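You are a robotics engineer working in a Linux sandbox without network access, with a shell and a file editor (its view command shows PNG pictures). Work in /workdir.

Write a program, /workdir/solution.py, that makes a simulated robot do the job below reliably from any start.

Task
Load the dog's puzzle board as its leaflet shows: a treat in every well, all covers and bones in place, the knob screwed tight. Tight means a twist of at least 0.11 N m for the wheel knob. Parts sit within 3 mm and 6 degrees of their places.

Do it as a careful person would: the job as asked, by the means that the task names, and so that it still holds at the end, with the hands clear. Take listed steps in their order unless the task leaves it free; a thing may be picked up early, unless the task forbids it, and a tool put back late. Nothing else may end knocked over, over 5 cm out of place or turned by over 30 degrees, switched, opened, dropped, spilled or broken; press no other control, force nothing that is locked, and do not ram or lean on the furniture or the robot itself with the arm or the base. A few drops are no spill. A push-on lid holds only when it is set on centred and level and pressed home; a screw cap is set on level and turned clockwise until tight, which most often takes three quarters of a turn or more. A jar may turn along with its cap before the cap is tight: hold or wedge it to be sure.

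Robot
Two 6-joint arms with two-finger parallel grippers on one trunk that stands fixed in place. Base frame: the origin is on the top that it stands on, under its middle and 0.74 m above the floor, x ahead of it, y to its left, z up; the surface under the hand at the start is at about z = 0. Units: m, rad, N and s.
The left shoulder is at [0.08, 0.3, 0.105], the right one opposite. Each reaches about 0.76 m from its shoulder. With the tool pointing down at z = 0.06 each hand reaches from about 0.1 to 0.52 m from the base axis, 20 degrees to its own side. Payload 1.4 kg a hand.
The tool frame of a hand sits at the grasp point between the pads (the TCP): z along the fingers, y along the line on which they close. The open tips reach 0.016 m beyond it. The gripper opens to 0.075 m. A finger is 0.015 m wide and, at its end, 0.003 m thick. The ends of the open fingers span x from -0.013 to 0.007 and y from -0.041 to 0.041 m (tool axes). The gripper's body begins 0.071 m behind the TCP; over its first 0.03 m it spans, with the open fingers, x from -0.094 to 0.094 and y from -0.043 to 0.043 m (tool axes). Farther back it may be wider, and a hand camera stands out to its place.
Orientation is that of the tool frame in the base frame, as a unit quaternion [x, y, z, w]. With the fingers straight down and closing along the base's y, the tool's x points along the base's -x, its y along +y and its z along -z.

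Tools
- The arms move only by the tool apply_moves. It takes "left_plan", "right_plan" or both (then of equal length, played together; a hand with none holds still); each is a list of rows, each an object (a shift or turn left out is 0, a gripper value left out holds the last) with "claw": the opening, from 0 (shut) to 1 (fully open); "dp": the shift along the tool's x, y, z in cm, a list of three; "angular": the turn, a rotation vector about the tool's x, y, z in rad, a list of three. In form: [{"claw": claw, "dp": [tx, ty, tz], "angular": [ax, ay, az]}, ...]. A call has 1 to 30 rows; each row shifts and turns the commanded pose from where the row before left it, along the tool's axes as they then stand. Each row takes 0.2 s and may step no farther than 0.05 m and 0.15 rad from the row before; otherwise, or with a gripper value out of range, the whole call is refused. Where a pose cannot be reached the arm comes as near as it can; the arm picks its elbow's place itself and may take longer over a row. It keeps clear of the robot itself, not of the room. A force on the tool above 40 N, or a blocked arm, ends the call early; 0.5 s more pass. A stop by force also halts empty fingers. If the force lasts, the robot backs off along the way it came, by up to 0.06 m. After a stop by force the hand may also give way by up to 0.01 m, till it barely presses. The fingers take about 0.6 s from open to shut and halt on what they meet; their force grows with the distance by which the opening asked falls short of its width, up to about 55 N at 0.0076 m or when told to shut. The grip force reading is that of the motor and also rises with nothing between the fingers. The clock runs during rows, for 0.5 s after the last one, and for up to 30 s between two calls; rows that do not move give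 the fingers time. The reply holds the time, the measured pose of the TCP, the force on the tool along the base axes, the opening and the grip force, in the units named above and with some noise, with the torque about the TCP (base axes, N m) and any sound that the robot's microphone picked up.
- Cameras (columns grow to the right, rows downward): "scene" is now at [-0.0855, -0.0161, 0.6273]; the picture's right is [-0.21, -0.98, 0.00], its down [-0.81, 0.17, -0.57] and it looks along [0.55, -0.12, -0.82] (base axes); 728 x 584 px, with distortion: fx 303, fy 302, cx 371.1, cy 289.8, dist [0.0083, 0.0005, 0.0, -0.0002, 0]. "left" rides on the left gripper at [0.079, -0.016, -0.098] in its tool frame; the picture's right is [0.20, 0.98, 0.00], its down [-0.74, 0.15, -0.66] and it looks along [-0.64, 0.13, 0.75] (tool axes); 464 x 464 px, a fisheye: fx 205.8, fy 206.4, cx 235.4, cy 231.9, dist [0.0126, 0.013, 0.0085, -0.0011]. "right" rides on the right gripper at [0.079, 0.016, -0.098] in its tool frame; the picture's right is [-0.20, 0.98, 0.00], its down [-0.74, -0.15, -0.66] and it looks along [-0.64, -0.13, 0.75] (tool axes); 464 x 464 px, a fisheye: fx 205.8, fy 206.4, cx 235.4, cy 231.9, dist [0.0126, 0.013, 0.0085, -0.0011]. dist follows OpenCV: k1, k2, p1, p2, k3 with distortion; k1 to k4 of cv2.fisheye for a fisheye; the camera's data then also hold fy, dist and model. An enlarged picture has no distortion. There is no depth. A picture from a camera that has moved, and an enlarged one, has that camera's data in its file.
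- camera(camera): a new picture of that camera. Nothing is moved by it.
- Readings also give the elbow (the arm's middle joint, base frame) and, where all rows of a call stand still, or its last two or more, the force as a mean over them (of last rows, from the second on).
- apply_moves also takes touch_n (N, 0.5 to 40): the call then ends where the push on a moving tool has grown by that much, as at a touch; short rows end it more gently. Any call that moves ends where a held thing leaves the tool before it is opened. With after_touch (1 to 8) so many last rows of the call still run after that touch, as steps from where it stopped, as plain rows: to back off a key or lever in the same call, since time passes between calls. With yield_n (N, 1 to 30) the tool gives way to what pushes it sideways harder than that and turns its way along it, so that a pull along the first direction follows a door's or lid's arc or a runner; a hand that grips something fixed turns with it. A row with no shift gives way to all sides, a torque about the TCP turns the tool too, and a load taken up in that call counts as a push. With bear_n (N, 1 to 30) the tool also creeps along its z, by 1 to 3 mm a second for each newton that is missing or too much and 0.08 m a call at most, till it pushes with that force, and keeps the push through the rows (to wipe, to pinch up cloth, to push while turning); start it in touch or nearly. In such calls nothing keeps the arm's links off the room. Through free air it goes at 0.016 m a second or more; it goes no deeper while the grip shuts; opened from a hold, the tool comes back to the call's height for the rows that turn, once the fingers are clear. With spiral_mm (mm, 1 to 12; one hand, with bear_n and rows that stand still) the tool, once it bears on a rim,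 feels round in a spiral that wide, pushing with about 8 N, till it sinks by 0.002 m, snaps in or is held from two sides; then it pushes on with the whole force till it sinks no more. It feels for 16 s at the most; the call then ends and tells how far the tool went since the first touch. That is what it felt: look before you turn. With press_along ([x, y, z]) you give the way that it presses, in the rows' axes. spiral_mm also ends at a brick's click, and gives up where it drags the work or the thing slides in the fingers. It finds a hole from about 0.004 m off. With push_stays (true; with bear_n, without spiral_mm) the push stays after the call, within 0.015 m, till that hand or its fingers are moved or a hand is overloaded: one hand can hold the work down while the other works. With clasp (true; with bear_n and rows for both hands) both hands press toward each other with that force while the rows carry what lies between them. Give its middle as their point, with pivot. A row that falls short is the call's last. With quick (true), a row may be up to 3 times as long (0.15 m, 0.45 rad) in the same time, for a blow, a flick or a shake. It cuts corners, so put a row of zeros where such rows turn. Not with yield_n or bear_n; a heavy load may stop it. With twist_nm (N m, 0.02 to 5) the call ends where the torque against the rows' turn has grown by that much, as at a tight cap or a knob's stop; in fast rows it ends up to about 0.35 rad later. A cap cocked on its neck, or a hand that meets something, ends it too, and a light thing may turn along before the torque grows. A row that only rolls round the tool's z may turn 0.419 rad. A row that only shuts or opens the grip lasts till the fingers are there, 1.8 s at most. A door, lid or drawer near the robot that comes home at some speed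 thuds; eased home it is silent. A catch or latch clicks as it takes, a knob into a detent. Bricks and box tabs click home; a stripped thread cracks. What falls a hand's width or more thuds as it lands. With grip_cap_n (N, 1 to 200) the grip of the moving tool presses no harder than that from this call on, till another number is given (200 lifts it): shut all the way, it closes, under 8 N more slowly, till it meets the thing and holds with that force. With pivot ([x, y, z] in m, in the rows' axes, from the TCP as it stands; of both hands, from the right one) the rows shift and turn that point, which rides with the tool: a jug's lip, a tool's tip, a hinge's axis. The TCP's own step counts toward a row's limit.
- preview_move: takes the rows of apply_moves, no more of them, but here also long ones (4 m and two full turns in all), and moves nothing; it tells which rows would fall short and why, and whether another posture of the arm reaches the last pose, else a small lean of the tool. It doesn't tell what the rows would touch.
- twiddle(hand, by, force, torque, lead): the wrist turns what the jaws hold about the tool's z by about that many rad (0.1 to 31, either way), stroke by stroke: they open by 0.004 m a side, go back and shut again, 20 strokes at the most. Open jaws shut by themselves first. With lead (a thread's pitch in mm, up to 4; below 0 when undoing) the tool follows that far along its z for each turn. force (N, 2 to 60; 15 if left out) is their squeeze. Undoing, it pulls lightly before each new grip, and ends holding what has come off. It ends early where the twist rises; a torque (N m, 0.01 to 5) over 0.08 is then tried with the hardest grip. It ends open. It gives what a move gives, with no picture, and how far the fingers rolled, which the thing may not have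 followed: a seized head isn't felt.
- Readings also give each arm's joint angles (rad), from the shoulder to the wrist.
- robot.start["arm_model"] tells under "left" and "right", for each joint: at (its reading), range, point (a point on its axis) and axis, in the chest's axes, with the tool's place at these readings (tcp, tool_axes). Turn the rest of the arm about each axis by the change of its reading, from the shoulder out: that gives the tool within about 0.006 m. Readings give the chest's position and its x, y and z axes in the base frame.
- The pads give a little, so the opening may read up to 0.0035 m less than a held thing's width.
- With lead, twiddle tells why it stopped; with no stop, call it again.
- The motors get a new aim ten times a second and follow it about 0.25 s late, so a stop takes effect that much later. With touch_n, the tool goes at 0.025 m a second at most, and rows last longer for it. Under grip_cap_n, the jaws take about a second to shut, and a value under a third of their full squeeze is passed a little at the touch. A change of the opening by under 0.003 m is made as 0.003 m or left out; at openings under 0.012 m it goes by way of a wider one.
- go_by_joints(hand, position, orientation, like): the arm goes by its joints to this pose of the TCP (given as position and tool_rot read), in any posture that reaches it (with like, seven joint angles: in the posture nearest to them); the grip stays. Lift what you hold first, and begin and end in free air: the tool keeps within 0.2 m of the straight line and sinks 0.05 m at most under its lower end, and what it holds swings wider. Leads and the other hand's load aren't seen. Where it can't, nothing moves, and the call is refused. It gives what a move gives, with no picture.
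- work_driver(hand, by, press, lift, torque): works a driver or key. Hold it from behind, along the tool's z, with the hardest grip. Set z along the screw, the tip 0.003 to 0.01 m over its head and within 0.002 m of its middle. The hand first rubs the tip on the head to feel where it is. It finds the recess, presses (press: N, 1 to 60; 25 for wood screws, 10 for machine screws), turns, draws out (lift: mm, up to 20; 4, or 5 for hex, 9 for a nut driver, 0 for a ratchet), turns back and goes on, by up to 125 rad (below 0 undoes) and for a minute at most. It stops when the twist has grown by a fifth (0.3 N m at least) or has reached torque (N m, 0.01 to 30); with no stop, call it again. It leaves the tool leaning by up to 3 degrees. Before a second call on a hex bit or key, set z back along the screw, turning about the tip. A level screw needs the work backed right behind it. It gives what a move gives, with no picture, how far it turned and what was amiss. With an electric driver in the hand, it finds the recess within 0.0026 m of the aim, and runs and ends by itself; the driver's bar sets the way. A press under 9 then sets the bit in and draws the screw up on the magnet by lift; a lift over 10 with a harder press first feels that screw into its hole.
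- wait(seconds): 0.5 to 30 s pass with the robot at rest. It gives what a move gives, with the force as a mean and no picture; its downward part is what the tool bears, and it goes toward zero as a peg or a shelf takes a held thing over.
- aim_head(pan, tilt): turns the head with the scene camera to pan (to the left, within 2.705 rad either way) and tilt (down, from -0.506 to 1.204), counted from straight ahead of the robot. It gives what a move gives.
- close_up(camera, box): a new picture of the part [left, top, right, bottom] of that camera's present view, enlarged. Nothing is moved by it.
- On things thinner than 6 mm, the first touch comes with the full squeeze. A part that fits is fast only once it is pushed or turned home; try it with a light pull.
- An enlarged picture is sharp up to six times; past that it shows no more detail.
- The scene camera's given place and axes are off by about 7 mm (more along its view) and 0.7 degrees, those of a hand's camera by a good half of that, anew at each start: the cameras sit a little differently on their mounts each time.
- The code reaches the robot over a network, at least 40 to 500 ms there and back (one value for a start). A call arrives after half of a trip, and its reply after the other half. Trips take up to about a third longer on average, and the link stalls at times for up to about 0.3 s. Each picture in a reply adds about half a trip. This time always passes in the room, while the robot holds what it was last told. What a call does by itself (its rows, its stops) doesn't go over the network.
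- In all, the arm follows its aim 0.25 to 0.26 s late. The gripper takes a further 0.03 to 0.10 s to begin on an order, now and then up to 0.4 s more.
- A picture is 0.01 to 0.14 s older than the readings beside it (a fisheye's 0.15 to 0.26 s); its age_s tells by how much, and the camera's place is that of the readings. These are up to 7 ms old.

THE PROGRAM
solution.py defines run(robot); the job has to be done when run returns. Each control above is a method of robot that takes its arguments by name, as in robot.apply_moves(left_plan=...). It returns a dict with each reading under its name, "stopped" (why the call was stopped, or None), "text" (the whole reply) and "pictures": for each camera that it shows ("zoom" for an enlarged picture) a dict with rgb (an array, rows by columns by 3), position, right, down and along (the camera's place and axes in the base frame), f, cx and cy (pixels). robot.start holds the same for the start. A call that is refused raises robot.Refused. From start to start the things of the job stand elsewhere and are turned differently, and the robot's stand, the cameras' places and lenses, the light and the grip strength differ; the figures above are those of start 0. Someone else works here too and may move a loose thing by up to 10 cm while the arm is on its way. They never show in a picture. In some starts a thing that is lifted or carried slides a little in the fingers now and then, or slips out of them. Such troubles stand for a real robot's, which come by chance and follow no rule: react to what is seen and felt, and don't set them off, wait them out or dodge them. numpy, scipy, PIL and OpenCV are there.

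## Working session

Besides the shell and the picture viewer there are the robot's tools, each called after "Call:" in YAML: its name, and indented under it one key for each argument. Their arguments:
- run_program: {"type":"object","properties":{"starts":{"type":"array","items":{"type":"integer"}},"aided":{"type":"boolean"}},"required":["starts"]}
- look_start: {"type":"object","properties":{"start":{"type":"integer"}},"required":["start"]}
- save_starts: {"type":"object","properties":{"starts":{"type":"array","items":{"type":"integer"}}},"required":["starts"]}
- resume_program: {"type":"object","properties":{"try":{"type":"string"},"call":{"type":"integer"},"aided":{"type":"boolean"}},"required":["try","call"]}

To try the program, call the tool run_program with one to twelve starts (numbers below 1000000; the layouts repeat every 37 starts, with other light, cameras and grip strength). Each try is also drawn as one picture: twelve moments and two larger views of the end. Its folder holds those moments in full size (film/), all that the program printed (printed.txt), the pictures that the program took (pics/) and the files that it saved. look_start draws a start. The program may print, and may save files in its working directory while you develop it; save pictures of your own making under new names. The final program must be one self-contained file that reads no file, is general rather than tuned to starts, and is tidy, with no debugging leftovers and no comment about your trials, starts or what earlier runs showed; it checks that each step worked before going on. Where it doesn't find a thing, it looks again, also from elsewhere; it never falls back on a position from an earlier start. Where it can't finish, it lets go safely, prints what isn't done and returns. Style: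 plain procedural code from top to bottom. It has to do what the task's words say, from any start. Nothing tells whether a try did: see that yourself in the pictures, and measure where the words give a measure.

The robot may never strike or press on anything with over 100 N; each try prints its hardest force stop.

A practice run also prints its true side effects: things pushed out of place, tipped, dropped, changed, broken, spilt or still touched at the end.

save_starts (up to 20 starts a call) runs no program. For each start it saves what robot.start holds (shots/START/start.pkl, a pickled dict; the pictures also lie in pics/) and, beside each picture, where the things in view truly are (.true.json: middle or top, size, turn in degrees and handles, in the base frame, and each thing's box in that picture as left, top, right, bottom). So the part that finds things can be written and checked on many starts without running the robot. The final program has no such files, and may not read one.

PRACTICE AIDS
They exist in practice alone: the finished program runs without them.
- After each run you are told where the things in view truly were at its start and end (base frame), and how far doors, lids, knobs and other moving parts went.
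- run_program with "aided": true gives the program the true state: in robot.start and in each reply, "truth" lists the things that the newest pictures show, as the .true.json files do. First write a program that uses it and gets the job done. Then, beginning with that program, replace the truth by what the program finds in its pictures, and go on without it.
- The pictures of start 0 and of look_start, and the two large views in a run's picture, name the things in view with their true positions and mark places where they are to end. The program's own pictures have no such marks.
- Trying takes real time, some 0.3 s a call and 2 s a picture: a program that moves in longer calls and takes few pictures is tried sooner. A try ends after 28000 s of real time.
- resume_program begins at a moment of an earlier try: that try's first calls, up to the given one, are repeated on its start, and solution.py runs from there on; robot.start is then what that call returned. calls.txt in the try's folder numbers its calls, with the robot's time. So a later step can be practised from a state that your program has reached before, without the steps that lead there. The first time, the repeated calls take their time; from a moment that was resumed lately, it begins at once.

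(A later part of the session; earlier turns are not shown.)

View /workdir/pics/bone906.png

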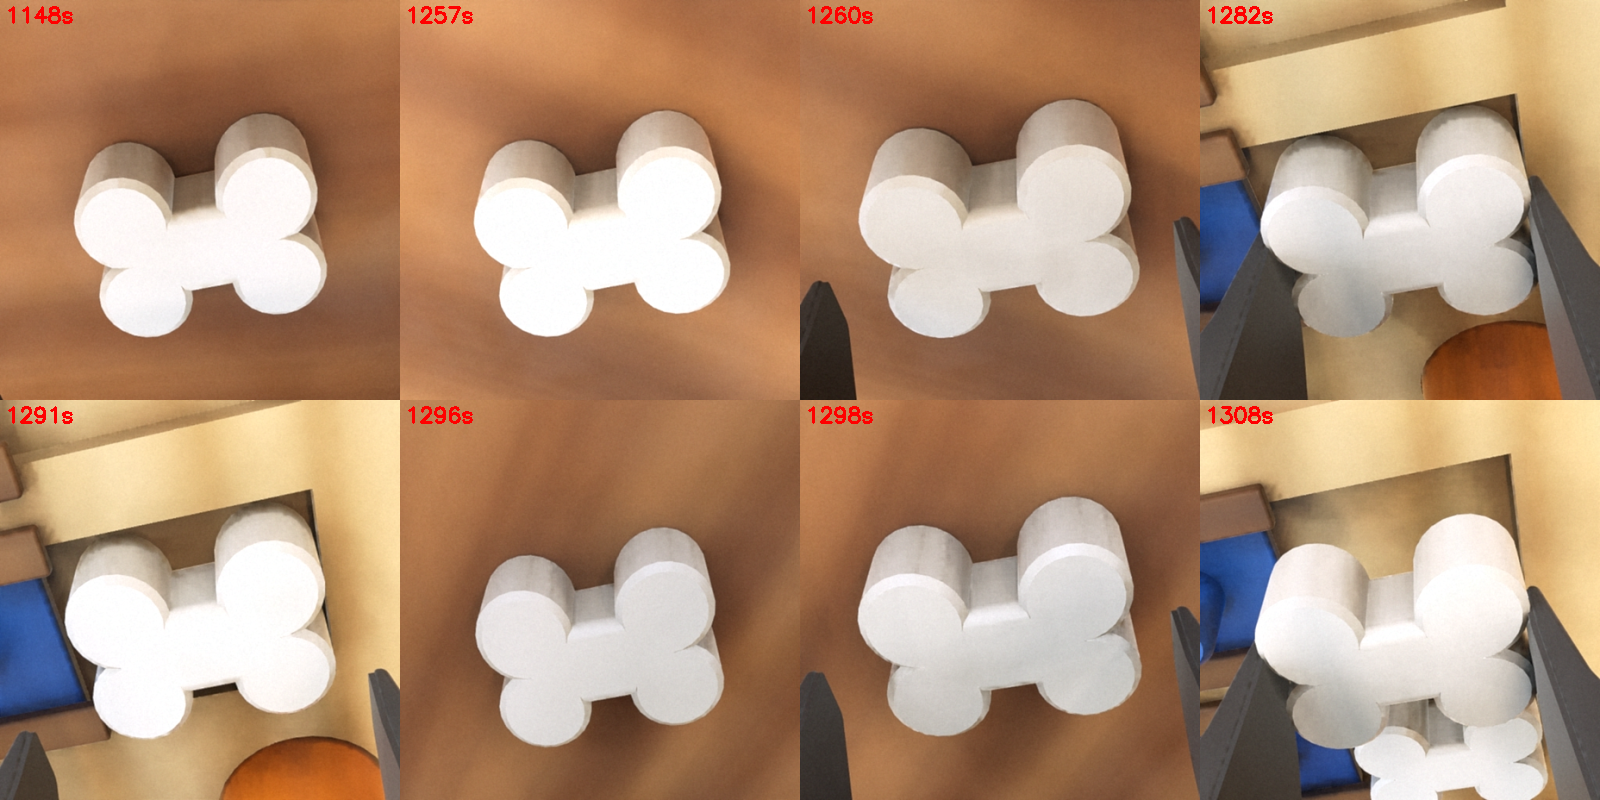

